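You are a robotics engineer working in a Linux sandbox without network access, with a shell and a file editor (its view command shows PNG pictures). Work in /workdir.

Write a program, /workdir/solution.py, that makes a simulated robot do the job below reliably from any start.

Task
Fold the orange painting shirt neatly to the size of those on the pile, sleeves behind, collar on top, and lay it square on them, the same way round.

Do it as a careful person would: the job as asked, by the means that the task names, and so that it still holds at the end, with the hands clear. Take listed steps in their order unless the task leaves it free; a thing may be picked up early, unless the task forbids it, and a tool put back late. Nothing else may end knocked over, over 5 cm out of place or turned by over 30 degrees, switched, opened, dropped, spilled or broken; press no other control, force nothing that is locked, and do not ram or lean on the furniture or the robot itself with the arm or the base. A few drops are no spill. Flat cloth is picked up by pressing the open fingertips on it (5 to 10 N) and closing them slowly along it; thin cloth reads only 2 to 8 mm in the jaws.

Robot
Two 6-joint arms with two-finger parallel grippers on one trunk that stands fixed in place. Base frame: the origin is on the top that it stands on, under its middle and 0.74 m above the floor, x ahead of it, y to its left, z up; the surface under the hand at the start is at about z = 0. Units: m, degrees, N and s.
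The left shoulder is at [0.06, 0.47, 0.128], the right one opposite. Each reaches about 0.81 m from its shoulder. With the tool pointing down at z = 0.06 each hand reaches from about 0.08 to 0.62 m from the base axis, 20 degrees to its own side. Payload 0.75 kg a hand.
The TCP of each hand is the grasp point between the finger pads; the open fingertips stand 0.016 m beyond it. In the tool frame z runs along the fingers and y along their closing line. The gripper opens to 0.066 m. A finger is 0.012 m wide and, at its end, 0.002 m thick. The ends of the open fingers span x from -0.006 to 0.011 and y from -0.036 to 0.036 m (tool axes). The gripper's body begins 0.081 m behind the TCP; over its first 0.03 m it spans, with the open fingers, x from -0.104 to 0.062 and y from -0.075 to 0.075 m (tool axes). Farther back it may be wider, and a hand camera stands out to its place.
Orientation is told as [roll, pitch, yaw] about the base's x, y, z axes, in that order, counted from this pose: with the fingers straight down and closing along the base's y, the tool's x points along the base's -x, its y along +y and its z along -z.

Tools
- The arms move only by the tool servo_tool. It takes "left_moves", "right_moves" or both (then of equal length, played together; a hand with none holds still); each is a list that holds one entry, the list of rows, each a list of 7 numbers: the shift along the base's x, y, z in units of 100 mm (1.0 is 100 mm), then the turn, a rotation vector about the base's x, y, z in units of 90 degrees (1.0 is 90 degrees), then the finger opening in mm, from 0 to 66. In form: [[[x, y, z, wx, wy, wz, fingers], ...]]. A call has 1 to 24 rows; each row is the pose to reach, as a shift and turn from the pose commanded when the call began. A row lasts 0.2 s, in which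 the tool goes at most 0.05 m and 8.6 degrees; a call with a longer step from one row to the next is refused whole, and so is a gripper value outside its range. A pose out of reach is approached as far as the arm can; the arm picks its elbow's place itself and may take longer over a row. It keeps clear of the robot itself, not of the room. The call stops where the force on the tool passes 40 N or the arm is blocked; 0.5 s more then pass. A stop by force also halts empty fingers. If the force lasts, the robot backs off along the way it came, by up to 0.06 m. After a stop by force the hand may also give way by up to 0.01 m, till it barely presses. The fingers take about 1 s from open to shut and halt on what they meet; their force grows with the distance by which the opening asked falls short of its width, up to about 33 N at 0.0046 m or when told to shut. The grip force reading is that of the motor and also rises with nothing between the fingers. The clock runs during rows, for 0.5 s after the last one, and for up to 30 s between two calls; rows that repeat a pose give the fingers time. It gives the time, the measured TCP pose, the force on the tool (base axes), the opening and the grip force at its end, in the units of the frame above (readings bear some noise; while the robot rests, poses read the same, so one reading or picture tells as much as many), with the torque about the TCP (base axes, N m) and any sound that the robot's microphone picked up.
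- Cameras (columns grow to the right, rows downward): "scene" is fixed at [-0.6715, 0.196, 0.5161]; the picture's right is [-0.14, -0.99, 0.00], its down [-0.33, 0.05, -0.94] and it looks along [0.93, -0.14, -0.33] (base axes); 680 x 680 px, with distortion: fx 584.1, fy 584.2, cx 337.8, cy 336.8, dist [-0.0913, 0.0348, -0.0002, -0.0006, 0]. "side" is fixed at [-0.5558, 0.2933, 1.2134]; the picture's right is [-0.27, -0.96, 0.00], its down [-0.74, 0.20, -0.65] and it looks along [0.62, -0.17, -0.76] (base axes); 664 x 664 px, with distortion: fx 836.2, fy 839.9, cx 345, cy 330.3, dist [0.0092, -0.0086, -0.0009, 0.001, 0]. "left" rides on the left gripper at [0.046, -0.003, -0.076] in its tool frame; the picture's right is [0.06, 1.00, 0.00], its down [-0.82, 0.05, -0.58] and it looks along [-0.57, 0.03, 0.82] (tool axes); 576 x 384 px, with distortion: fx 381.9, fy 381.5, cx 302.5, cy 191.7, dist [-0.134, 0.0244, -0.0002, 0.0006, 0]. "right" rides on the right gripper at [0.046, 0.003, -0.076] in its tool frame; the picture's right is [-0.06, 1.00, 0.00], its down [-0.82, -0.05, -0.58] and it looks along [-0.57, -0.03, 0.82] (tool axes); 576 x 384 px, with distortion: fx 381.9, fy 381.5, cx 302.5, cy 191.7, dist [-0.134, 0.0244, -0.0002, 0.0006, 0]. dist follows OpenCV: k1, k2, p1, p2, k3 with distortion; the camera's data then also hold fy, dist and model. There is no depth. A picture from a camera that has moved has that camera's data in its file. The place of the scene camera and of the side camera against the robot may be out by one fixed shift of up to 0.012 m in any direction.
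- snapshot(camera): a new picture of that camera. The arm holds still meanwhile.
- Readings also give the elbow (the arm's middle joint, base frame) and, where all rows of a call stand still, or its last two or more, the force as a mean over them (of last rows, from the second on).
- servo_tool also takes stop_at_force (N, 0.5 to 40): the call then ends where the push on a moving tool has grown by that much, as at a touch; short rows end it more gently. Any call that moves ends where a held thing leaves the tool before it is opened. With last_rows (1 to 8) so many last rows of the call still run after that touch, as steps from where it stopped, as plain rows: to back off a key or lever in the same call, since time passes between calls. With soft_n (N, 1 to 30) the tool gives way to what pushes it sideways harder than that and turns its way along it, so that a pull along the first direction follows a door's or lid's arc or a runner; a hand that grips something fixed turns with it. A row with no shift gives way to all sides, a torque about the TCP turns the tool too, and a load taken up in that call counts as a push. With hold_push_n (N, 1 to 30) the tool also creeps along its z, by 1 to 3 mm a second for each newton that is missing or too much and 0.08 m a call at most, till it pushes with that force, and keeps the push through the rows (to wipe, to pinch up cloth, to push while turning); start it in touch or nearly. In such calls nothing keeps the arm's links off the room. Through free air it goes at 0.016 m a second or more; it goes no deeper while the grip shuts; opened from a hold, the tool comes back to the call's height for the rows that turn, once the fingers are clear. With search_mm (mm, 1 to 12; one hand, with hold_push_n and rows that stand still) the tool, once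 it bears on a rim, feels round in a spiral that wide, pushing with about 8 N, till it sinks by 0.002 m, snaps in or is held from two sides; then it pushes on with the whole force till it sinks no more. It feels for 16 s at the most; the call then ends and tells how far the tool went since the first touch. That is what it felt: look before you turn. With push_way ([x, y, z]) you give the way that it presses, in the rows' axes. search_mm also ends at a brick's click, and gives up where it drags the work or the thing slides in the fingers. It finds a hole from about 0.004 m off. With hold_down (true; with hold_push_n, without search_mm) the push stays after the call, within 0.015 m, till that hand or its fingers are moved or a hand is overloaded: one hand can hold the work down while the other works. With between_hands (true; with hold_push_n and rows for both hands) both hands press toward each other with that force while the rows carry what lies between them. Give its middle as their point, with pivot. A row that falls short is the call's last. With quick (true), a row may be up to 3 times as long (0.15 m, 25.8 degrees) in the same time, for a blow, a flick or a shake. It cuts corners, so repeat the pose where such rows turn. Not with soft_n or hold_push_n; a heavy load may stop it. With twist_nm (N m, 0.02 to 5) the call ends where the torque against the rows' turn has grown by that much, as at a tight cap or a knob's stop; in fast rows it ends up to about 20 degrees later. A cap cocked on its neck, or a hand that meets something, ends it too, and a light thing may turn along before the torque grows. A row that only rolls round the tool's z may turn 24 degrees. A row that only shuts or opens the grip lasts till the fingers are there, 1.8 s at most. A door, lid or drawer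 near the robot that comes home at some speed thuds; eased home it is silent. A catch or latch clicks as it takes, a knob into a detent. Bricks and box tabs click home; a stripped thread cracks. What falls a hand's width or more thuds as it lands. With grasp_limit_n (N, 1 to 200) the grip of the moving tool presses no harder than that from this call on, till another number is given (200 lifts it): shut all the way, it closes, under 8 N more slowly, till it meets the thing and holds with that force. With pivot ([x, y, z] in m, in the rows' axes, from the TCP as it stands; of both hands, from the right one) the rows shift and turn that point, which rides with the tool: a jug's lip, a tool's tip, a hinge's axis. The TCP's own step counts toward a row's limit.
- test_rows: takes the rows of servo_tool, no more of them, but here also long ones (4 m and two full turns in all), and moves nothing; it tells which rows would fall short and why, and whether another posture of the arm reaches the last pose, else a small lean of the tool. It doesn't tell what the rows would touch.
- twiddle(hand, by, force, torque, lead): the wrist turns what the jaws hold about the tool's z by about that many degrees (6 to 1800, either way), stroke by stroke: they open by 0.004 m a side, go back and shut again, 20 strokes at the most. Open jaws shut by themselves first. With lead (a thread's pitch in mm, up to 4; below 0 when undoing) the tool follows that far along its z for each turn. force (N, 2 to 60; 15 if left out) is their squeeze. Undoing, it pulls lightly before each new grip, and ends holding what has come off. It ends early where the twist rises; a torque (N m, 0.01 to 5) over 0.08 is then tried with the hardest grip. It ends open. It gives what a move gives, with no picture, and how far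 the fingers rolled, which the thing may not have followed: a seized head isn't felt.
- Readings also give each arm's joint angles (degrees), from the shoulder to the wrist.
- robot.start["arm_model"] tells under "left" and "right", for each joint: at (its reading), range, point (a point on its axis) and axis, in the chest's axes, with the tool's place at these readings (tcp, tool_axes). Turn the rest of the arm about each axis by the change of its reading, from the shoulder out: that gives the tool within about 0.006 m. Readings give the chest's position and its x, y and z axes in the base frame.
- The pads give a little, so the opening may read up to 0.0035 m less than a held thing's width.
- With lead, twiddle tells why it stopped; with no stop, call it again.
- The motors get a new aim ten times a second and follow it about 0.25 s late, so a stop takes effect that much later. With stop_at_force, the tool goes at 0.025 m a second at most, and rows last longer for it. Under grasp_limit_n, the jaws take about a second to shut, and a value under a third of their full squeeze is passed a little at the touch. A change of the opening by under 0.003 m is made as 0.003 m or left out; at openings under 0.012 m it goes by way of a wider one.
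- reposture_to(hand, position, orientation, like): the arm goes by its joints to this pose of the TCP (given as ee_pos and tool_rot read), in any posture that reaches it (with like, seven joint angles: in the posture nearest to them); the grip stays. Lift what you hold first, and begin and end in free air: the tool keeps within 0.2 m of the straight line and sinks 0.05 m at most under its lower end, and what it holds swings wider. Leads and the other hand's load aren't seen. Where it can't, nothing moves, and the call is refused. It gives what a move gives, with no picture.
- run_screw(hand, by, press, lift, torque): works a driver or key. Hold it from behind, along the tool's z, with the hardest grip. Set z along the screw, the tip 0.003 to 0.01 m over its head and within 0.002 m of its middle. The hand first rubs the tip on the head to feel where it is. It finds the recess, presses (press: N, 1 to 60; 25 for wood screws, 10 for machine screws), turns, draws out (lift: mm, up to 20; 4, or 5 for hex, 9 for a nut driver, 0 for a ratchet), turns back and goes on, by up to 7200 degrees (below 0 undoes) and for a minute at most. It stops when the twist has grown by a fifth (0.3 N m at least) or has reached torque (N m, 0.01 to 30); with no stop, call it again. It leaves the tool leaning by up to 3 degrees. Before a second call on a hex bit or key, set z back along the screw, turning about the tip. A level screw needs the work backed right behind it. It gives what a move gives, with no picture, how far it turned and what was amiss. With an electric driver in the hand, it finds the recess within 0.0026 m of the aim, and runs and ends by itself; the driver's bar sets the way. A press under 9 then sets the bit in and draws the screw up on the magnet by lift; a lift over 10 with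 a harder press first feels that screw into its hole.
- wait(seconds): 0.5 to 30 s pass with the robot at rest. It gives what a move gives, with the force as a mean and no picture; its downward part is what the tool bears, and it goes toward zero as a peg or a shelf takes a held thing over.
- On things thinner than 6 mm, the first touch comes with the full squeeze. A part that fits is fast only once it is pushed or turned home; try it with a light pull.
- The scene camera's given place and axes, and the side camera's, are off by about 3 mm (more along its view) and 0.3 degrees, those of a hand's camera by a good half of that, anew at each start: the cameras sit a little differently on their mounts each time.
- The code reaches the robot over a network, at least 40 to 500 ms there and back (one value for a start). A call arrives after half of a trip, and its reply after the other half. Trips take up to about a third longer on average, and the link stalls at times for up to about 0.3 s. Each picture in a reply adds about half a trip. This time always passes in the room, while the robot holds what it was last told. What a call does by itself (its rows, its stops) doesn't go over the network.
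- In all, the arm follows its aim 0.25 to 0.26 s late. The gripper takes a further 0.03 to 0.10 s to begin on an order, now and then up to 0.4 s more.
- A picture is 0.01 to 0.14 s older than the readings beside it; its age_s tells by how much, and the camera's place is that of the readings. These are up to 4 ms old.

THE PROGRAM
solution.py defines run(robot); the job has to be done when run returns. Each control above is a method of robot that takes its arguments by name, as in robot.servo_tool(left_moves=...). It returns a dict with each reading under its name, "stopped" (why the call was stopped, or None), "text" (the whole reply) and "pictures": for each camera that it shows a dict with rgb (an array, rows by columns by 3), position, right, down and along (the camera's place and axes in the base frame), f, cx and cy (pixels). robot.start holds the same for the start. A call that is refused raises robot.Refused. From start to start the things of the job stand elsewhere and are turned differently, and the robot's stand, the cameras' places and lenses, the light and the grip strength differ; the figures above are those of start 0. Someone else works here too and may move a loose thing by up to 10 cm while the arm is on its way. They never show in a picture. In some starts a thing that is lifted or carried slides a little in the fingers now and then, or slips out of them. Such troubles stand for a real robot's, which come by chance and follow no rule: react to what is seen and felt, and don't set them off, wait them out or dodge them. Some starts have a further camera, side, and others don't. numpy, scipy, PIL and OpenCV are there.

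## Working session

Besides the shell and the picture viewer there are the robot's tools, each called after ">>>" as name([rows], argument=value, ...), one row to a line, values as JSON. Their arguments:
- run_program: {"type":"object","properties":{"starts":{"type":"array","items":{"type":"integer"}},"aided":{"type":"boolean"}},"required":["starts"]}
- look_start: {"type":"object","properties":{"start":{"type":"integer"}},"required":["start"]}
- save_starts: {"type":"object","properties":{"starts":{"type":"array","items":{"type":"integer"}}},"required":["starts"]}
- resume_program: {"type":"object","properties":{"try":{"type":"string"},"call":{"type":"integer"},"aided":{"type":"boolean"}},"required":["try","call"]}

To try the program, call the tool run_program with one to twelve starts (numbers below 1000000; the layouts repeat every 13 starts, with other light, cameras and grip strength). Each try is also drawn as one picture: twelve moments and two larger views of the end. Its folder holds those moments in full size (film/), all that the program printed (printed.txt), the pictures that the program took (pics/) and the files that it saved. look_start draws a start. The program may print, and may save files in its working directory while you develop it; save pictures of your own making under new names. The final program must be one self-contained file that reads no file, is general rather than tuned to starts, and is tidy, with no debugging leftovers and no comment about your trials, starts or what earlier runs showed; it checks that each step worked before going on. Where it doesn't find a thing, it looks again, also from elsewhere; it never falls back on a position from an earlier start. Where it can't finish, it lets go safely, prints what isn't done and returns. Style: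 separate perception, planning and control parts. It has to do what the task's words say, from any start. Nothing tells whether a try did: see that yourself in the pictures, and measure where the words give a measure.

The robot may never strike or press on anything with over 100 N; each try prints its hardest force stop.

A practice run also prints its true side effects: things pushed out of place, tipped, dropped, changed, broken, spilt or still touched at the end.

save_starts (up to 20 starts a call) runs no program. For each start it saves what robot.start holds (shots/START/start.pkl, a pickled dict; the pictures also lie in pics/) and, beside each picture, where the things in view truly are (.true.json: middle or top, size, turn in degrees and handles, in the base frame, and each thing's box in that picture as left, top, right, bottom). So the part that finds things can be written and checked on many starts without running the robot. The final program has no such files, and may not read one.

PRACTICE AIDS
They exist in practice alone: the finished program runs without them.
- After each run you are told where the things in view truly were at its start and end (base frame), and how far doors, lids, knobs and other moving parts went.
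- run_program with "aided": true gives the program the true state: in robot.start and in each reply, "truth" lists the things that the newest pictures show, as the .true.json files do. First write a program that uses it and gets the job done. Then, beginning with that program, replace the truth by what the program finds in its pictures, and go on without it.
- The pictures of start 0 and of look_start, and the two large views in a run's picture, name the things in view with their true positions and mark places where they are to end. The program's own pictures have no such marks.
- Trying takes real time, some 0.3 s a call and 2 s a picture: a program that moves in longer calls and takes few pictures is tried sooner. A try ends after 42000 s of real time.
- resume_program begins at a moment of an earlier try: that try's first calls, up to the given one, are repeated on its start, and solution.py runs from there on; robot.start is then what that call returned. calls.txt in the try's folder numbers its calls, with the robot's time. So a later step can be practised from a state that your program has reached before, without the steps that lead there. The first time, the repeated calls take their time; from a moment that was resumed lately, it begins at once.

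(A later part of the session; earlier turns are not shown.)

```bash
cd /workdir; cat src/14_shirt.py; cat dev/t39.py
```

```text
# ======================================================================================
# Perception: the shirt
# ======================================================================================

# The flat pattern: along from the middle of the hem toward the collar, and across.
HEM_CORNER, ARMPIT, CUFF_LOW, CUFF_TOP, SHOULDER_SEAM, COLLAR_TIP, NAPE = np.array(
    [[0, 0.155], [0.256, 0.157], [0.244, 0.197], [0.33, 0.251], [0.395, 0.136], [0.44, 0.052], [0.427, 0]])
HALF_PATTERN = np.array([HEM_CORNER, ARMPIT, CUFF_LOW, CUFF_TOP, SHOULDER_SEAM, [0.428, 0.064], COLLAR_TIP,
                         [0.429, 0.035]])
PATTERN = np.vstack([HALF_PATTERN, NAPE, HALF_PATTERN[::-1] * [1, -1]])
PATTERN_RIM = around(PATTERN, 0.02)
PATTERN_DEPTH = depth_inside(polygon_mask(PATTERN)) - CELL / 2
# The rounded edge of a fold lies this far inside the line about which the cloth is mirrored.
FOLD_LOSS = 0.006
# Freshly folded, the shirt is about this high, and its flower lies at this place of the pattern.
PACKET_HEIGHT, FLOWER = 0.036, np.array([0.27, 0])
# The neckline curves round this place, as seen from the flower.
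NECK_MIDDLE = np.array([0.165, 0])
# Its upper and lower halves are together this long; the rest goes into its round crease.
BOTH_HALVES = 0.403
# The hands that carry the collar over the strip see its hem from this far back.
HEM_VIEW = 0.115


class Sight:
    """The shirt's silhouette on a level plane, each cell from the camera that sees it best."""

    def __init__(self, bench, height):
        self.bench, self.height = bench, height
        self.views = []
        self.rgb = np.zeros(MAP_SHAPE + (3,), np.uint8)
        self.quality = np.zeros(MAP_SHAPE)
        self.ground = (bench.on_table(MAP_XY) > 0.004) & (bench.clearance(MAP_XY) > 0.004)
        self.cloth = self.depth = self.outline = self.petals = self.unknown = self.leeway = self.rim = None

    def add(self, view):
        points = at_height(MAP_XY, self.height)
        rgb = view.sample(points)
        robot = morph(~(is_orange(rgb) | is_blue(rgb)) & (rgb.max(-1) < 88), cv2.MORPH_OPEN, 3)
        clear = (view.sample(points, clear_of_fingers(view)) == 255) & ~morph(robot, cv2.MORPH_DILATE, 3)
        quality = (clear & ~self.bench.pile.shadow(view, self.height)) * unit(view.position - points)[..., 2]
        better = (quality > np.maximum(self.quality, 0.5)) & self.ground
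        self.rgb[better], self.quality[better] = rgb[better], quality[better]
        self.views.append(view)
        self.trace_cloth()

    def trace_cloth(self):
        blue = is_blue(self.rgb)
        parts = blobs(morph(morph(is_orange(self.rgb) | blue, cv2.MORPH_CLOSE, 2), cv2.MORPH_OPEN, 1), 150)
        parts = [part for part in parts if blue[part].mean() < 0.5]
        if parts:
            self.cloth = ndimage.binary_fill_holes(parts[0])
            self.depth, self.outline = depth_inside(self.cloth), outline(self.cloth)
            self.petals = morph(blue, cv2.MORPH_OPEN, 2) & polygon_mask(hull(self.outline))
            self.unknown = ((self.quality == 0) | (depth_inside(self.petals) > -0.042)) & ~self.cloth
            may_hide = self.depth > np.where(self.bench.on_table(MAP_XY) > 0.004, -0.025, -0.1)
            self.leeway = depth_inside(self.cloth | (self.unknown & may_hide))
            rim = self.outline[::3]
            known = read_map(depth_inside(self.unknown), rim) < -0.006
            self.rim = rim[known] if known.sum() > 10 else rim

    def gaps(self):
        """The cells that have still to be looked at."""
        wanted = (self.quality < 0.8) & self.ground & (self.bench.clearance(MAP_XY) > 0.02)
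        if self.cloth is not None:
            wanted &= (self.depth > -0.012) & ((self.depth < 0.02) | (self.quality == 0))
        return morph(wanted, cv2.MORPH_OPEN, 2)

    def share(self):
        """The silhouette's area against that of the flat shirt."""
        return 0.0 if self.cloth is None else self.cloth.sum() / (PATTERN_DEPTH > -CELL / 2).sum()

    def shows_print(self):
        return self.petals.sum() > 120

    def corners(self):
        """The points of the outline that stick out: their indices, and how sharp they are (0.5 if square)."""
        window = disc(14).astype(np.float32)
        filled = cv2.filter2D(self.cloth.astype(np.float32), -1, window / window.sum())
        sharpness = ndimage.gaussian_filter1d(1 - 2 * read_map(filled, self.outline), 1.5, mode="wrap")
        peaks = (sharpness == ndimage.maximum_filter1d(sharpness, 21, mode="wrap")) & (sharpness > 0.08)
        peaks[np.argmax(sharpness)] = True
        return np.nonzero(peaks)[0], sharpness[peaks]

    def ranked_corners(self, merit):
        """The corners, those first that are sharp, clear of the pile and of high merit (a function of their places)."""
        indices, sharpness = self.corners()
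        corners = self.outline[indices]
        return corners[np.argsort(2 * (self.bench.pile.distance(corners) < 0.035) - merit(corners) - 0.06 * sharpness)]

    def stitches(self):
        """For each point of the outline, how clearly (0 to 1) the dark line of a hem runs along it."""
        rim = ndimage.gaussian_filter1d(self.outline, 2, axis=0, mode="wrap")
        inward = across(unit(ndimage.gaussian_filter1d(self.outline, 3, axis=0, order=1, mode="wrap")))
        points = rim[:, None] + np.linspace(0.006, 0.022, 17)[:, None] * inward[:, None]
        shade = ndimage.gaussian_filter1d(read_map(np.log(self.rgb[..., 0] + 5.0), points), 3, axis=0, mode="wrap")
        groove = np.minimum(shade[:, :-8], shade[:, 8:]) - shade[:, 4:-4]
        return np.clip((groove.max(1) - 0.02) / 0.05, 0, 1)

    def grip_at(self, corner):
        """Where to pinch a corner: a frame just inside it that heads out of the cloth."""
        middle = MAP_XY[self.cloth & (norm(MAP_XY - corner) < 0.03)].mean(0)
        free = MAP_XY[self.depth > 0.004]
        free = free[(self.bench.on_table(free) > 0.026) & (norm(free) > MAST_BERTH + 0.005)]
        return Frame(free[np.argmin(norm(free - middle))], bearing(corner - middle))

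    def bite(self, point, outward, depth):
        """The place on a line through the point that lies so deep inside the cloth's edge; farther in where the
        fingers would have no room at the edge."""
        line = point + np.arange(0.025, -0.1, -0.001)[:, None] * outward
        fit = (read_map(self.depth, line + depth * outward) > 0) & (self.bench.on_table(line) > 0.014 + depth)
        fit &= norm(line + 0.01 * outward) > MAST_BERTH - 0.017 + depth
        return line[np.argmax(fit)] if fit.any() else point

    def corner_near(self, expected, outward):
        """The point of the silhouette that stands for a corner expected there."""
        return self.outline[np.argmax((self.outline - expected) @ outward - 0.5 * norm(self.outline - expected))]


class Lie:
    """How the shirt lies: the pattern's frame, its stretch and shear, and the lines (frames that head out of
    the cloth) about which parts of it are folded over."""

    def __init__(self, frame, folds=(), strain=(0, 0, 0)):
        self.frame, self.folds, self.strain = frame, list(folds), np.asarray(strain, float)
        self.warp = np.array([[1 + strain[0], 0], [strain[2], 1 + strain[1]]])

    def place(self, pattern_points):
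        """Where points of the pattern would lie without the folds."""
        return self.frame.to_table(np.asarray(pattern_points) @ self.warp)

    def in_pattern(self, xy):
        return self.frame.to_local(xy) @ np.linalg.inv(self.warp)

    def flat_depth(self, xy):
        return read_map(PATTERN_DEPTH, self.in_pattern(xy))

    def depth(self, xy):
        """How far points lie inside the silhouette that the shirt has if it lies so."""
        depth = np.max([self.flat_depth(xy)] + [self.flat_depth(fold.mirror(xy)) for fold in self.folds], 0)
        for fold in self.folds:
            depth = np.minimum(depth, -fold.beyond(xy) - FOLD_LOSS)
        return depth

    def lack(self, sight, pattern_points=PATTERN_RIM):
        """How far points of the pattern fall outside the cloth that is seen."""
        xy = self.place(pattern_points)
        for fold in self.folds:
            beyond = fold.beyond(xy)
            xy = xy - (beyond + np.maximum(np.abs(beyond), FOLD_LOSS))[..., None] * fold.ahead
        return np.maximum(-read_map(sight.leeway, xy), 0)

    def misfit(self, sight, stride=1):
        """The mean distance between the two silhouettes."""
        return sum(np.minimum(np.abs(misses), 0.03).mean(-1)
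                   for misses in (self.depth(sight.rim[::2 * stride]), self.lack(sight, PATTERN_RIM[::stride])))

    def refined(self, sight):
        """The lie near this one that fits the silhouette best."""
        def varied(change):
            folds = [Frame(fold.to_table([shift, 0]), fold.angle + 4 * swing)
                     for fold, (shift, swing) in zip(self.folds, change[6:].reshape(-1, 2))]
            return Lie(Frame(self.frame.origin + change[:2], self.frame.angle + 4 * change[2]), folds, 4 * change[3:6])

        def residuals(change):
            lie = varied(change)
            misses = np.r_[lie.depth(sight.rim), lie.lack(sight)]
            return np.r_[misses / np.hypot(1, misses / 0.005) ** 0.7, [0.8, 0.8, 0.3] * lie.strain, 0.2 * change]

        start = np.r_[0, 0, 0, self.strain / 4, np.zeros(2 * len(self.folds))]
        return varied(least_squares(residuals, start, x_scale=0.01, max_nfev=30).x)


class Flank:
    """A guess at one side of the shirt: two corners of the outline as its hem corner and the top of its cuff.

    sign tells on which side of the pattern it lies; the doubt is small if the cloth between and beside the corners
    is shaped and stitched as a side seam and a sleeve are.
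    """

    def __init__(self, sight, stitches, hem, cuff, sign, hem_sharpness):
        def stray(anchor, pattern_anchor, *stations):
            line = np.concatenate([np.linspace(a, b, 8) for a, b in zip(stations, stations[1:])])
            points = Frame(anchor, angle + swings[:, None]).to_table((line - pattern_anchor) * [1, sign])
            return np.minimum(np.abs(read_map(sight.depth, points)), 0.03).mean(1)

        def stitched(index, first, last):
            return stitches.take(index + sign * np.arange(first, last), mode="wrap").mean()

        self.hem, self.cuff, self.sign = sight.outline[hem], sight.outline[cuff], sign
        chord, swings = (CUFF_TOP - HEM_CORNER) * [1, sign], np.radians(np.arange(-30, 31, 3))
        angle = bearing(self.cuff - self.hem) - bearing(chord)
        seam = stray(self.hem, HEM_CORNER, HEM_CORNER, ARMPIT - [0.04, 0]) + 0.01 * np.abs(swings)
        sleeve = (stray(self.cuff, CUFF_TOP, CUFF_TOP, CUFF_LOW, ARMPIT, ARMPIT - [0.04, 0])
                  + stray(self.cuff, CUFF_TOP, CUFF_TOP, SHOULDER_SEAM) + 0.02 * np.abs(swings))
        self.body = Frame(self.hem, angle + swings[np.argmin(seam)])
        self.sleeve = Frame(self.cuff, angle + swings[np.argmin(sleeve)])
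        self.doubt = (seam.min() + sleeve.min() + 0.15 * abs(norm(self.cuff - self.hem) - 0.335)
                      + 0.01 * (1 - stitched(cuff, 3, 33)) + 0.006 * stitched(cuff, -50, -5)
                      + 0.009 * stitched(hem, -90, -5) + 0.02 * max(0.4 - hem_sharpness, 0))


def find_flanks(sight):
    """All guesses at a side of the shirt, the likeliest first."""
    stitches, corners = sight.stitches(), list(zip(*sight.corners()))
    return sorted((Flank(sight, stitches, hem, cuff, sign, sharpness)
                   for (hem, sharpness), (cuff, _), sign in itertools.product(corners, corners, (1, -1))
                   if 0.24 < norm(sight.outline[hem] - sight.outline[cuff]) < 0.39), key=lambda flank: flank.doubt)


def fit_flat(sight):
    """The flat lie that explains the silhouette best."""
    angles = np.radians(np.arange(0, 360, 5))
    origins = Frame(MAP_XY[sight.cloth].mean(0), angles).to_table([-0.22, 0])
    misfits = Lie(Frame(origins[:, None], angles[:, None])).misfit(sight)
    return min((Lie(Frame(origins[i], angles[i])).refined(sight) for i in np.argsort(misfits)[:4]),
               key=lambda lie: lie.misfit(sight))


def is_flat(sight, lie, ease=0.0):
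    """Whether the shirt's body lies as the pattern does, whatever the sleeves do; ease (m) widens the limits."""
    lanes, lack = np.abs(PATTERN_RIM[:, 1]), lie.lack(sight)
    body, excess = lack[lanes < ARMPIT[1] + 0.003], np.maximum(-lie.depth(sight.rim), 0)
    return (body.mean() + excess.mean() < 0.004 + ease / 2 and max(body.max(), excess.max()) < 0.03 + 2 * ease
            and lack[lanes < (0.075 if lie.folds else 0.11)].max() < 0.015 + ease
            and np.abs(lie.strain).max() < 0.07 and lie.strain[:2].sum() > -0.065 - 5 * ease)


class Oblong:
    """The box round a silhouette with two straight sides. Its frame lies at its rear end and heads along its middle
    to the tips of the collar; the bulge tells how far anything sticks out at its sides or rear."""

    def __init__(self, sight, angle):
        self.sight, self.frame = sight, Frame(MAP_XY[sight.cloth].mean(0), angle)
        for _ in range(3):
            along = self.frame.beyond(sight.outline)
            stations = np.linspace(along.min() + 0.02, along.max() - 0.055, 61)
            apart = sight.bench.pile.distance(self.places(stations[:, None], np.linspace(-0.1, 0.1, 7))).min(1)
            stations = stations[apart >= min(0.025, np.percentile(apart, 75))]
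            right, left = self.limits(stations, 1)
            self.width = np.median(left - right)
            plain = np.argsort(np.abs(left - right - self.width))[:3 * len(stations) // 4]
            slope, offset = np.polyfit(stations[plain], (left + right)[plain] / 2, 1)
            self.frame = Frame(self.frame.to_table([0, offset]), self.frame.angle + np.arctan(slope))
        lanes = np.linspace(0.02, 0.08, 31) * [[1], [-1]]
        rear = np.percentile(self.limits(lanes[:, -10:])[0], 30)
        self.frame = Frame(self.frame.to_table([rear, 0]), self.frame.angle)
        front = self.limits(lanes)[1]
        self.tips = np.column_stack([front.max(1), lanes[[0, 1], front.argmax(1)]])
        self.length, self.collar_lane = self.tips.mean(0)
        local = self.frame.to_local(sight.outline)
        self.bulge = max(np.abs(local[:, 1]).max() - self.width / 2, -local[:, 0].min())

    def limits(self, offsets, axis=0):
        """Where the cloth begins and ends on lines that run along an axis of the frame, at these offsets from it."""
        steps = np.arange(-0.3, 0.5, 0.001)
        local = np.stack(np.broadcast_arrays(steps, np.asarray(offsets)[..., None]), -1)
        inside = read_map(self.sight.depth, self.frame.to_table(np.roll(local, axis, -1))) > 0
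        return steps[inside.argmax(-1)], steps[::-1][inside[..., ::-1].argmax(-1)]

    def lanes(self, station, inset):
        """Two offsets from the middle that lie so far inside the cloth's sides at a station."""
        return np.array(self.limits(station, 1)) + [inset, -inset]

    def places(self, stations, lanes):
        return self.frame.to_table(np.stack(np.broadcast_arrays(stations, lanes), -1))

    def corners(self):
        return box([0, -self.width / 2], [self.length, self.width / 2])


def find_hem(views, pile, expected):
    """The frame of a strip that lies about as expected, from pictures of its hem end; None if that is not clear."""
    xy = expected.to_table(lattice([-0.08, -0.17], [HEM_VIEW - 0.045, 0.17], CELL))
    cloth = np.any([is_orange(view.sample(at_height(xy, 0.008))) for view in views], 0) & (pile.distance(xy) > 0.01)
    cloth = morph(cloth, cv2.MORPH_OPEN, 2)
    lanes = np.nonzero(cloth[:-10].any(0))[0]
    if len(lanes) < 40:
        return None
    ends = expected.to_local(xy[cloth.argmax(0)[lanes], lanes])
    ends = ends[np.abs(ends[:, 0] - np.median(ends[:, 0])) < 0.025][6:-6]
    if len(ends) < 25:
        return None
    hem = Frame(expected.to_table(ends.mean(0)), expected.angle - np.arctan(np.polyfit(*ends.T[::-1], 1)[0]))
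    local = hem.to_local(xy[cloth])
    right, left = np.percentile(local[local[:, 0] < 0.03, 1], [1, 99])
    if abs(left - right - pile.width + 0.02) > 0.04 or abs(hem.angle - expected.angle) > 0.45:
        return None
    middle = hem.to_table([-CELL / 2, (left + right) / 2])
    swing = -expected.to_local(middle)[1] / pile.length
    return Frame(middle, (hem.angle + expected.angle + swing) / 2)


def neck_seam(view, chest, height):
    """How clearly the dark seam shows that runs round the front of the collar."""
    rays = np.arange(0.035, 0.095, 0.001)[:, None] * heading(np.radians(np.arange(100, 261)))[:, None]
    shade = np.log(view.sample(at_height(chest.to_table(NECK_MIDDLE + rays), height))[..., 0] + 5.0)
    shade = cv2.GaussianBlur(shade, (0, 0), 0.6, sigmaY=1.5)
    grooves = np.clip(np.minimum(shade[:, :-6], shade[:, 6:]) - shade[:, 3:-3], -0.03, 0.1)
    best = grooves[0]
    for row in grooves[1:]:
        best = row + ndimage.grey_dilation(best, structure=[-0.04, 0, -0.04])
    return best.max() / len(grooves)


def ripple(view, chest, height):
    """How uneven the chest is (1 at a low ridge), by its shading and by how far the flower is out of shape."""
    local = lattice([-0.034, -0.07], [0.14, 0.07], 0.001)
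    rgb = view.sample(at_height(chest.to_table(local), height))
    shade, orange, petals = np.log(rgb[..., 1] + 5.0), is_orange(rgb), is_blue(rgb)[:69, 36:105]
    plain, waves = (local[..., 0] > -0.02) & (norm(local - NECK_MIDDLE) > 0.075), []
    for colour in (orange, ~orange & (rgb.min(-1) > 0.75 * rgb.max(-1))):
        mask = morph(colour, cv2.MORPH_ERODE, 3) & plain
        fine, coarse = (np.divide(*[ndimage.gaussian_filter(layer * mask, width, mode="constant")[mask]
                                    for layer in (shade, 1.0)]) for width in (2, 12))
        waves.append(fine - coarse)
    return max(np.concatenate(waves).std() / 0.033, (petals ^ np.rot90(petals)).mean() / 0.16)


class Packet(Oblong):
    """The folded shirt, made from a strip that had its collar in a certain lane.

    The skew tells how far its upper half lies to the left of the lower one, the stray how far its collar ends from
    where the chest says it should. Where the gap to the pile is too small to see the collar's tips, the chest stands
    in for them. Its handles are the places of its sides, right and left, at which a pinch takes the hem along.
    """

    def __init__(self, sight, chest, view, strip_lane):
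        super().__init__(sight, chest.angle)
        self.chest, self.strip_lane = chest, strip_lane
        self.seam, self.ripple = neck_seam(view, chest, PACKET_HEIGHT / 2), ripple(view, chest, PACKET_HEIGHT)
        neckline = chest.to_table(np.vstack([COLLAR_TIP * [[1, 1], [1, -1]], NAPE]) - FLOWER)
        self.gap = sight.bench.pile.distance(neckline).min()
        expected = self.frame.to_local(neckline[:2])
        if self.gap < 0.02:
            self.tips, self.length = expected, expected[:, 0].mean()
        self.collar_lane = (self.tips[:, 1].mean() + expected[:, 1].mean()) / 2
        strays = np.abs(self.tips - expected)[:, 0]
        self.stray = max(strays.mean(), strays.max() - 0.008, -read_map(sight.leeway, neckline[2]))
        self.skew = 2 * (self.collar_lane + strip_lane)
        station = min(BOTH_HALVES - self.length - 0.02, self.length - 0.065)
        self.handles = np.array([[station, lane] for lane in self.limits(station, 1)])

    def is_sound(self, pile, ease):
        """Whether it is neat, apart from how its halves lie on each other."""
        return (-0.021 - ease < self.width - pile.width < 0.021 + ease + abs(self.skew) / 4
                and self.bulge < 0.012 + ease and self.stray < 0.018 + ease
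                and abs(self.frame.to_local(self.chest.origin)[1]) < 0.014 + 2 * ease)

    def is_square(self, pile, ease):
        """Whether its upper half lies true, smooth and to length on the lower one."""
        return (-0.009 - ease < self.length - pile.length < 0.014 + ease and abs(self.skew) < 0.026 + 2 * ease
                and abs(self.collar_lane) < 0.016 + ease and self.ripple < 1.1 + 100 * ease)

    def follow(self, chest):
        """Take the packet to lie where its chest is seen now."""
        self.frame = Frame(chest.to_table(self.chest.to_local(self.frame.origin)),
                           self.frame.angle + chest.angle - self.chest.angle)
        self.chest = chest


def overhang(view, pile):
    """How far cloth reaches beyond the pile's edges."""
    cloth = morph(is_orange(view.sample(at_height(MAP_XY, pile.height + PACKET_HEIGHT / 2))), cv2.MORPH_OPEN, 1)
    return pile.distance(outline(blobs(cloth, 1)[0])).max()


from t38 import *
xy=lattice([.05,-.11],[.21,.11],.001)
def dark(rgb):
    L=cv2.GaussianBlur(np.log(rgb[...,1]+5.),(0,0),1.5); o=morph(is_orange(rgb),cv2.MORPH_ERODE,2)
    z=o&(np.abs(xy[...,1])<.04)&(xy[...,0]>.135)&(xy[...,0]<.175); ref=o&(np.abs(xy[...,1])<.06)&(xy[...,0]>.07)&(xy[...,0]<.11)
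    return np.median(L[ref])-np.percentile(L[z],15) if z.sum()>20 else 0
def ushape(rgb):
    rays = np.arange(0.05, 0.085, 0.001)[:, None] * heading(np.radians(np.r_[95:265]))[:, None]
    return seam(rgb,[.165,0]+rays,.07)
out=[];P=[]
for a,b in zip(R,R[1:]):
    if b[3] and not a[3] and a[:2]==b[:2]:
        out.append((b[4][0]*1e3,f'{b[1]}:{b[2]} front {b[5]/a[5]:.2f} u {ushape(b[6])/ushape(a[6]):.2f} dark {dark(a[6]):.2f} {dark(b[6]):.2f} score {b[5]/a[5]-dark(b[6])+dark(a[6]):.2f}'))
for n,s in sorted(out): print(round(n),s)
```

```bash
cd /workdir; cat src/25_moves.py; cat dev/hooks.py | sed -n 1,200p | cut -c1-220 | head -0
```

```text
# ======================================================================================
# Planning: spreading the shirt out
# ======================================================================================

HOVER, LOW = 0.075, 0.012
LONGEST_HANG, LAY_SWEEP = 0.51, 0.07
# At an edge, the fingers meet so far inside the cloth. The hand moves in by this share of its opening as they shut,
# so that the inner finger hardly drags the cloth and the outer one sweeps all its layers up.
BITE, SCOOP = 0.02, 1 / 3
SIDE_GRIPS = np.array([CUFF_TOP - [0.002, BITE], HEM_CORNER + [0.018, -BITE]])


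class Move:
    """Joint tracks that come down on the first waypoint, pinch there, let go at the last and draw back.

    Outward points from the pinch over the cloth's edge. The fingers begin at the opening and let go by the parting;
    the wipe then brushes the pinched bit flat. What they pinch has to be at least of that thickness. The tilts (at the
    pinch and later, by hand) are two angles: the toe toward the other hand, which keeps the wrists apart, and the pitch
    along the waypoint's yaw. The outcome outlines where the cloth is to lie afterwards. A move that aims at a hem
    (a frame) pauses where the hands see it.
    """

    def __init__(self, room, hands, waypoints, outcome, outward=(0, 0), opening=0.039, parting=0.022, wipe=(0, 0),
                 thickness=0.0017, tilts=0.0, hem=None):
        def displaced(rows, shift, rise):
            return np.hstack([rows[:, :3] + at_height(shift, rise), rows[:, 3:]])

        first, last = waypoints[0], waypoints[-1]
        approach = trace([displaced(first, (0, 0), HOVER), displaced(first, (0, 0), 0.004)])
        carry = trace([first, displaced(first, (0, 0), LOW), *waypoints[1:]])[1:]
        wiping = [displaced(last, wipe, 0.003)] if np.any(wipe) else []
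        self.rows = np.concatenate([approach, carry, trace([last, *wiping, displaced(last, wipe, HOVER)])[1:]])
        self.pinch = self.pause = len(approach) - 1
        self.release = self.pinch + len(carry)
        if hem:
            self.pause = np.nonzero(hem.beyond(self.rows[..., :2]).mean(1) > HEM_VIEW - 0.002)[0][-1]
        self.room, self.hands, self.outcome, self.thickness, self.hem = room, hands, outcome, thickness, hem
        self.opening, self.starts, self.ends = 1000 * opening, first[:, :2], last[:, :2]
        self.standoffs = SCOOP * opening * np.broadcast_to(outward, self.starts.shape)
        since = np.arange(len(self.rows)) - self.pinch
        self.openings = 1000 * np.select([since <= 0, since > len(carry)], [opening, parting])
        before, after = np.broadcast_to(tilts, (2, len(hands), 2))
        self.tilts = before + np.clip((since - 1) / 9, 0, 1)[:, None, None] * (after - before)
        self.tracks, self.cost = self.plan(0, {hand: PARKED for hand in HANDS if hand not in hands})

    def plan(self, first, now):
        rows, (toes, pitches) = self.rows[first:].copy(), np.split(self.tilts[first:], 2, -1)
        carried = rows[max(self.pinch + 2 - first, 0):]
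        carried[..., 2] = np.maximum(carried[..., 2], self.room.floor(carried[..., :2]))
        slants = toes * unit((rows[:, ::-1] - rows)[..., :2]) + pitches * heading(rows[..., 3])
        strokes = {hand: Stroke(hand, rows[:, i], self.openings[first:], self.pinch - first, slants[:, i],
                                self.standoffs[i]) for i, hand in enumerate(self.hands)}
        return plan_strokes(strokes, self.room, now)

    def axes_at(self, row):
        """The axes of each hand's tool at a row, as seen from the row's yaw."""
        return turn(2, -self.rows[row, :, 3]) @ [tool_pose(hand, self.tracks[hand][row])[1] for hand in self.hands]

    def aim_at(self, hem):
        """Bend the path after the pause toward where the hem really lies."""
        rows = self.rows[self.pause:]
        shares = np.clip(np.arange(len(rows)) / 3, 0, 1)[:, None]
        rows[..., :2] += shares[..., None] * (hem.to_table(self.hem.to_local(rows[..., :2])) - rows[..., :2])
        rows[..., 3] += shares * (hem.angle - self.hem.angle)
        rest, _ = self.plan(self.pause, {hand: track[self.pause] for hand, track in self.tracks.items()})
        for hand, track in self.tracks.items():
            track[self.pause:] = rest[hand]
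        self.outcome = hem.to_table(self.hem.to_local(self.outcome))


def first_possible(plan, options, most):
    """The plan for the first of the options that the arms can follow, or None."""
    for option in itertools.islice(options, most):
        try:
            return plan(*option)
        except Trouble:
            continue
    return None


def cheapest(plan, options, flaw):
    """The plan for that one of the options which suits the arms best, counting a flaw (a function of the move)."""
    moves = [move for move in (first_possible(plan, [option], 1) for option in options) if move]
    if not moves:
        raise Trouble("the arms cannot follow the path")
    return min(moves, key=lambda move: move.cost + flaw(move))


def awkwardness(hand, tips):
    """Roughly how far (m) places of the fingertips lie outside the hand's easy reach."""
    offset, height = tips[..., :2] - SHOULDER[hand][:2], tips[..., 2]
    radius = norm(offset)
    past_middle = np.clip(0.1 - SIDE[hand] * tips[..., 1], 0, 0.1) / 0.1
    return (np.maximum(np.hypot(radius, height - 0.08) - 0.66, 0) + np.maximum(0.21 + 0.2 * height - radius, 0)
            + past_middle * np.maximum(0.1 - 0.1 * height - 0.1 * SIDE[hand] * tips[..., 1] - tips[..., 0], 0))


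def best_spots(bench, angles, body, marks, visits):
    """Frames on the table, the best first, in which a body of cloth lies free, its marks can be pinched and the
    hands reach the places that they visit; all these are given in the frame."""
    origins = lattice([0.0, -0.14], [0.54, 0.5], 0.02).reshape(-1, 2) * [1, bench.side]
    origins, angles = np.repeat(origins, len(angles), 0), np.tile(angles, len(origins))
    frames = Frame(origins[:, None], angles[:, None])
    inside = [point for point in lattice(body.min(0) + 0.03, body.max(0), 0.06).reshape(-1, 2)
              if cv2.pointPolygonTest(np.float32(body), point, False) > 0]
    body, marks = frames.to_table(np.vstack([around(body, 0.05), inside])), frames.to_table(marks)
    intrusion = np.maximum(0.012 - bench.clearance(body), 0)
    cost = 4 * np.maximum(0.01 - bench.on_table(body), 0).mean(1) + 0.3 * np.maximum(0.1 - norm(body).min(1), 0)
    cost[(bench.on_table(body) < 0).mean(1) > 0.15] = np.inf
    cost += 4 * np.maximum(0.045 - bench.pile.distance(body).min(1), 0)
    cost += 3 * intrusion.max(1) + 20 * intrusion[:, -len(inside):].max(1)
    cost += (2 * np.maximum(0.025 - bench.on_table(marks), 0) + np.maximum(0.045 - bench.clearance(marks), 0)).sum(1)
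    for hand, places in visits.items():
        tips = at_height(frames.to_table(places[:, :2]), places[:, 2])
        cost += awkwardness(hand, tips).sum(1) + 0.1 * ((norm(tips - SHOULDER[hand]) - 0.45) ** 2).mean(1)
        cost += 8 * np.maximum(tips[..., 0].max(1) + 0.045 - bench.walls[1], 0)
        cost += 20 * np.maximum(NEAREST_REACH + 0.012 - norm(tips[..., :2] - SHOULDER[hand][:2]).min(1), 0)
        cost += 20 * np.maximum(MAST_BERTH + 0.02 - norm(tips[..., :2]).min(1), 0)
    while np.isfinite(cost.min()):
        best = np.argmin(cost)
        yield Frame(origins[best], angles[best])
        cost[norm(origins - origins[best]) + 0.2 * np.abs(angles - angles[best]) < 0.05] = np.inf


def laying_path(ends, depths, way, sweep, floor=0.0):
    """Places (moment by hand) that lay hanging cloth down along a way, so that the hands end at these points.

    depths tells how much cloth hangs under each hand; its lower end is first swept along so that it trails.
    """
    depths = np.asarray(depths, float)
    stages = [(-0.03, sweep), (0.02, 0.8 * sweep), (0.4 * depths.min(), 0), (depths.min() - LOW, 0),
              (depths.max() - LOW, 0)]
    places = [at_height(ends - way * (np.maximum(depths - laid, 0) + lag + 0.008)[:, None],
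                        floor + np.maximum(depths - laid, LOW)) for laid, lag in dict.fromkeys(stages)]
    places[0][:, :2] = places[1][:, :2] - 0.02 * way
    return np.array(places + [at_height(ends, floor + LOW)])


def lift_and_lay(starts, yaw, twist, laying, firmness, stages=((0.05, 0.3), (0.35, 0.7), (0.7, 0.95))):
    """Waypoints that lift cloth from the starts, turn it by the twist on the way and follow the laying path.

    The stages tell which shares of the way and of the rise are done together.
    """
    tops = laying[0]
    middle, arms = starts.mean(0), (starts - starts.mean(0))[:, :2]
    waypoints = [waypoint(starts, yaw, 3)]
    for travel, rise in stages:
        tilt = rise * (tops[:, 2] - tops[:, 2].mean())
        spread = np.sqrt(np.maximum(norm(arms) ** 2 - tilt ** 2, 0))[:, None] * heading(bearing(arms) + travel * twist)
        centre = middle + np.array([travel, travel, rise]) * (tops.mean(0) - middle)
        waypoints.append(waypoint(centre + at_height(spread, tilt), yaw + travel * twist, firmness))
    return waypoints + [waypoint(places, yaw + twist, firmness) for places in laying]


def plan_one_handed_lay(bench, room, hand, grip, inward, floor=0.0):
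    """One hand lifts the shirt at a grip and lays it down at full length, with that end toward the pile (inward) or
    away from it. The stacker cannot reach so far, and only brings it over."""
    length = LONGEST_HANG if hand == bench.folder else LONGEST_HANG / 2
    body = box([0.02 - length, -0.08], [0, 0.08])
    laying = laying_path(np.zeros((1, 2)), [length], np.array([1.0, 0]), 0.05, floor=0.008)
    visits = {OTHER[hand]: np.array([[0 if inward else 0.08 - length, 0, 0]]), hand: laying[[0, 2, -1], 0]}
    angles = bench.side * np.radians(np.arange(70, 111, 10) - 180 * inward)
    spot = next(best_spots(bench, angles, body, np.array([[0, 0], [0.03 - length, 0]]), visits), None)
    if spot is None:
        raise Trouble("there is no room for the shirt")
    waypoints = lift_and_lay(at_height(grip.origin[None], floor + 0.004), grip.angle, 0,
                             at_height(spot.to_table(laying[..., :2]), laying[..., 2]), 0)
    waypoints[0][:, 4] = 0.5
    return Move(room, [hand], waypoints, spot.to_table(body), opening=0.036, parting=0.04)


def plan_drawing_out(bench, room, sight, corners, inward):
    """Lay the shirt out by the first of these corners that a hand reaches."""
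    return first_possible(lambda hand, corner: plan_one_handed_lay(bench, room, hand, sight.grip_at(corner), inward),
                          itertools.product((bench.folder, bench.stacker), corners[:4]), 8)


def plan_clearing(bench, room):
    """Take the shirt off the pile."""
    grip = Frame(bench.pile.frame.to_table([0.02, 0]), bench.pile.frame.angle)
    return plan_one_handed_lay(bench, room, bench.stacker, grip, False, bench.pile.height + 0.01)


def plan_two_handed_lay(bench, room, starts, ends, body, way, angles, marks, gather=0.0, outward=(0, 0)):
    """Folder and stacker lift the cloth at the starts and lay it down where there is room.

    Their ends, the body of the cloth, the way of laying it and the marks that are to be pinched next are given in the
    cloth's frame. As it sinks, the folder draws nearer to the stacker by the gather.
    """
    hands = [bench.folder, bench.stacker]
    laying = laying_path(ends, ends @ way - (body @ way).min(), way, LAY_SWEEP)
    laying[:, 0, 0] += gather * np.clip((laying[:, 0, 2] - LOW) / 0.2, 0, 1)
    visits = {hand: np.vstack([laying[[0, 2, -1], i], at_height(marks[i], 0)]) for i, hand in enumerate(hands)}
    yaw = bearing(starts[0] - starts[1])

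    def plan(spot):
        places = at_height(spot.to_table(laying[..., :2]), laying[..., 2])
        before, after = wrap(np.array([yaw, bearing(places[-1, 0] - places[-1, 1])]) - bench.side * np.pi / 2)
        waypoints = lift_and_lay(at_height(starts, 0), yaw, after - before, places, 0.12)
        return Move(room, hands, waypoints, spot.to_table(body), outward, parting=0.026, wipe=0.02 * spot.turned(way))

    return first_possible(plan, zip(best_spots(bench, angles, body, np.vstack(marks), visits)), 6)


def within_reach(bench, grips):
    """Whether the folder can take the first of two points while the stacker takes the second."""
    strain = max(awkwardness(hand, at_height(grip, 0)) for hand, grip in zip((bench.folder, bench.stacker), grips))
    return strain < 0.1 and bench.side * unit(grips[0] - grips[1])[1] > -0.35 and bench.on_table(grips).min() > 0.012


def plan_stretching(bench, room, sight, head):
    """Both hands lift a drawn-out shirt by its head and its tail, so that it falls open, and lay it down: away
    from the robot where the table is deep enough for that, else toward it."""
    tails = sight.ranked_corners(lambda corners: norm(corners - head))
    heads = sight.ranked_corners(lambda corners: norm(corners - tails[0]) - 0.5 * norm(corners - head))
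    options = [np.array([sight.grip_at(end).origin for end in (heads[0], tail)]) for tail in tails[:2]]
    options = [grips[np.argsort(-bench.side * grips[:, 1])] for grips in options if norm(grips[0] - grips[1]) > 0.33]
    sense, gather = (-1, 0.0) if bench.front > 0.52 else (1, 0.52 - bench.front)
    way = np.array([0, sense * bench.side])

    def plan(grips):
        span = min(norm(grips[0] - grips[1]) + 0.02, 0.48)
        ends = np.array([[min(span, 0.48 - gather), 0], [0, 0]])
        body = np.vstack([ends + [[0.02, 0], [-0.02, 0]], [0.14, 0] - 0.32 * way, [span - 0.14, 0] - 0.24 * way])
        return plan_two_handed_lay(bench, room, grips, ends, body, way,
                                   bench.side * np.radians(90 + sense * np.arange(-7.5, 31, 7.5)),
                                   [body[[2]], ends[[1]] - 0.02 * way], span - ends[0, 0])

    return next(filter(None, (plan(grips) for grips in options if within_reach(bench, grips))), None)


def side_grips(sight, lie, sign):
    """About where to pinch the sleeve and the hem corner of one side of a spread shirt."""
    def place(pattern_point):
        return lie.place(np.asarray(pattern_point) * [1, sign])

    grips = place(SIDE_GRIPS)
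    for i, (corner, outward) in enumerate(((CUFF_TOP, [0, 1]), (HEM_CORNER, [-1, 1]))):
        expected = place(corner)
        if min(sight.bench.on_table(expected), sight.bench.clearance(expected)) > 0.006:
            found = sight.corner_near(expected, unit(place(corner + outward) - expected))
            grip = grips[i] + found - expected
            grips[i] = grip if read_map(sight.depth, grip) > 0.005 else sight.grip_at(found).origin
    return grips


def plan_spreading(bench, room, sight, bite, grips, sign, tuck=0.0):
    """Both hands lift the shirt by the sleeve and the hem corner of one side and lay it flat toward the robot,
    with its collar away from the pile. The tuck tells how far short of its end the sleeve is taken."""
    outward = sign * across(unit(grips[0] - grips[1]))
    bites = np.array([sight.bite(grip, outward, bite) for grip in grips])
    if not within_reach(bench, bites):
        return None
    held = SIDE_GRIPS - np.outer(np.maximum((grips - bites) @ outward + [tuck, 0], 0), [0, 1])
    slack = max(norm(held[0] - held[1]) - norm(bites[0] - bites[1]) - 0.04, 0)
    ends = (held + [[0.018, -0.006], [0.018 + slack, -0.006]]) * [1, bench.side]
    marks = [CUFF_TOP * [[1, 0.95], [1, -0.95]], HEM_CORNER * [[1, 0.95], [1, 0.4], [1, -0.4], [1, -0.9]]]
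    return plan_two_handed_lay(bench, room, bites, ends, PATTERN, np.array([0, bench.side]),
                               bench.side * np.radians(np.arange(70, 131, 5)), marks, outward=outward)


class Unfolding:
    """Chooses the moves that work a crumpled shirt open.

    Whatever the shirt hangs by, a corner of it comes lowest. Hung by that corner in turn and then stretched between
    both ends, it falls open so far that a sleeve and the hem corner of the same side show. By these it is laid flat.
    Taken by its near side it is laid again as it was; taken by its far side it is turned over, which also undoes a
    pleat at the shoulders. If none of this helps, its body is twisted and is hung out by a sleeve.
    """

    def __init__(self, bench, room, seed):
        self.bench, self.room = bench, room
        self.chance = np.random.default_rng(seed)
        self.stage, self.released, self.lays = "opened", np.zeros((0, 2)), []

    def needs_turning(self, sight, lie):
        lack, (stations, lanes) = lie.lack(sight), np.abs(PATTERN_RIM.T)
        at_collar, at_hem = lack[(stations > 0.3) & (lanes < 0.11)].max(), lack[stations < 0.1].max()
        return sight.shows_print() or (at_hem < 0.02 and (0.015 < at_collar < 0.028 or self.stage == "laid again"))

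    def spreading_offers(self, sight, bite, lie, flanks):
        bench, room = self.bench, self.room
        if lie.misfit(sight) < 0.022 and sight.share() > 0.8:
            near = np.sign(lie.frame.ahead[1])
            for sign in (-near, near) if self.needs_turning(sight, lie) else (near, -near):
                grips = side_grips(sight, lie, sign)
                tuck = SIDE_GRIPS[0, 1] - sign * lie.in_pattern(grips[0])[1]
                yield ("laid again" if sign == near else "laid",
                       plan_spreading(bench, room, sight, bite, grips, sign, tuck * (tuck > 0.025)))
        for flank in flanks:
            if flank.doubt < flanks[0].doubt + 0.006:
                grips = np.array([sight.grip_at(corner).origin for corner in (flank.cuff, flank.hem)])
                yield "laid", plan_spreading(bench, room, sight, bite, grips, flank.sign)

    def offers(self, sight, bite, lie):
        """Moves (or None where one is out of reach) with the stages that they lead to, the most promising first."""
        bench, room, hung = self.bench, self.room, self.stage.startswith("hung")
        most_doubt = 0.028 if hung else 0.04 if sight.share() < 0.42 else 0.0485
        flanks = [flank for flank in find_flanks(sight)[:3] if flank.doubt < most_doubt]
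        twisted = self.lays[-2:] == ["laid again"] * 2 and not self.needs_turning(sight, lie)
        if len(self.lays) < 5 + 3 * is_flat(sight, lie, 0.007) and not twisted:
            yield from self.spreading_offers(sight, bite, lie, flanks)
        else:
            yield "hung by a corner", plan_drawing_out(bench, room, sight, [flank.cuff for flank in flanks], False)
        if flanks:
            yield "hung by a corner", plan_drawing_out(bench, room, sight, [flanks[0].hem], True)
        if self.stage == "hung by a corner":
            yield "opened", plan_stretching(bench, room, sight, self.released[0])
        if hung:
            tails = sight.ranked_corners(lambda corners: norm(corners - self.released[0]))
            inward = bench.side * (self.released[0] - tails[0])[1] > 0
            yield "hung by a corner", plan_drawing_out(bench, room, sight, tails, inward)
        ajar = sight.share() > 0.45
        yield ("hung by a corner" if ajar else "hung",
               plan_drawing_out(bench, room, sight, sight.ranked_corners(self.freshness), ajar))

    def freshness(self, corners):
        """How far corners stick out; those just let go of count less, lest the same pleats be pinched again."""
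        stale = (norm(corners[:, None] - self.released) < 0.07).any(1)
        return norm(corners - corners.mean(0)) - stale + self.chance.uniform(0, 0.05 * len(self.released), len(corners))

    def choose(self, sight, bite, lie, skip):
        """The best offer after skipping so many, as far as there are any."""
        possible = ((stage, move) for stage, move in self.offers(sight, bite, lie) if move)
        return [(self.stage, None), *itertools.islice(possible, skip + 1)][-1]

    def note(self, stage, move):
        self.stage, self.released = stage, move.ends
        self.lays = self.lays + [stage] if stage.startswith("laid") else []
```

```bash
cd /workdir; cat dev/ed.py; cat dev/t21.py; ./py dev/t21.py 026 2>&1 | cut -c1-200 | tail -40; grep -h STACKED runs/026_start92/log.txt | cut -c1-1200 | head -2
```

```text
def sub(f,a,b):
    f='/workdir/'+f; s=open(f).read(); assert s.count(a)==1,(f,a,s.count(a)); open(f,'w').write(s.replace(a,b))
def between(f,a,b,new):
    f='/workdir/'+f; s=open(f).read(); i=s.index(a); j=s.index(b,i+1) if b else len(s); open(f,'w').write(s[:i]+new+s[j:])
import sys,glob,pickle,re,numpy as np,ast
from lib import *
np.set_printoptions(precision=3,suppress=True,linewidth=200)
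for run in map(int,sys.argv[1:]):
  for D in sorted(glob.glob(f'/workdir/runs/{run:03d}_start*/')):
    k=int(re.search(r'start(\d+)',D).group(1)); L=open(D+'log.txt').read().split('\n')
    idx=[i for i,l in enumerate(L) if l.startswith('MOVE carrying')]
    for i in idx:
        seg=L[i+1:i+70]; j=next((n for n,l in enumerate(seg) if l.startswith('held')),None)
        if j is None or 'True' not in seg[j]: continue
        vs=[int(re.match(r'#(\d+)',l).group(1)) for l in seg[:j] if re.match(r'#\d+ view',l)]
        ve=[int(re.match(r'#(\d+)',l).group(1)) for l in seg[j:] if re.match(r'#\d+ view',l)]
        if not vs or not ve: continue
        def tr(n):
            T=pickle.load(open(glob.glob(D+f'd/v{n:03d}*')[0],'rb'))['truth']
            return next(t for t in T if 'painting' in t['name']),max([t for t in T if 'folded' in t['name']],key=lambda t:t['centre'][2],default=None)
        (a,pa),(b,pb)=tr(vs[-1]),tr(ve[0]); p=pb or pa
        if p is None: continue
        f=Frame(p['centre'][:2],np.radians(p['yaw']+90))
        if f.beyond(np.array(b['neck'][:2]))<0: f=Frame(f.origin,f.angle+np.pi)
        def ext(t):
            C=f.to_local(np.array(t['corners'])[:,:2]); C=C[np.argsort(C[:,0])]
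            return np.r_[C[:2,0].mean(),C[2:,0].mean(),np.sort(C[:2,1]),np.sort(C[2:,1]),f.to_local(np.array(t['neck'][:2]))]*1e3
        w=[re.search(r' w ([\d.]+)',l).group(1) for l in seg[:j] if 'PINCH' in l]
        top=next((l for l in seg[j:j+14] if l.startswith('TOP')),'')
        print(run,k,k%13,ve[0],'air',ext(a).round().astype(int),'end',ext(b).round().astype(int),'z',round((b['top_z']-p['foot_top_z'][1])*1e3),w,top[4:19])
bash: line 213: ./py: No such file or directory
STACKED 26 {'name': 'orange painting shirt', 'centre': [0.123, -0.253, 0.055], 'corners': [[0.015, -0.325, 0.072], [0.222, -0.356, 0.048], [0.239, -0.182, 0.047], [0.042, -0.14, 0.05]], 'top_z': 0.081, 'own_corners': [[0.192, -0.224, 0.058], [0.177, -0.324, 0.05], [0.148, -0.257, 0.046], [0.145, -0.299, 0.051]], 'lies_open': 0.27, 'neck': [0.214, -0.265, 0.045]}
```

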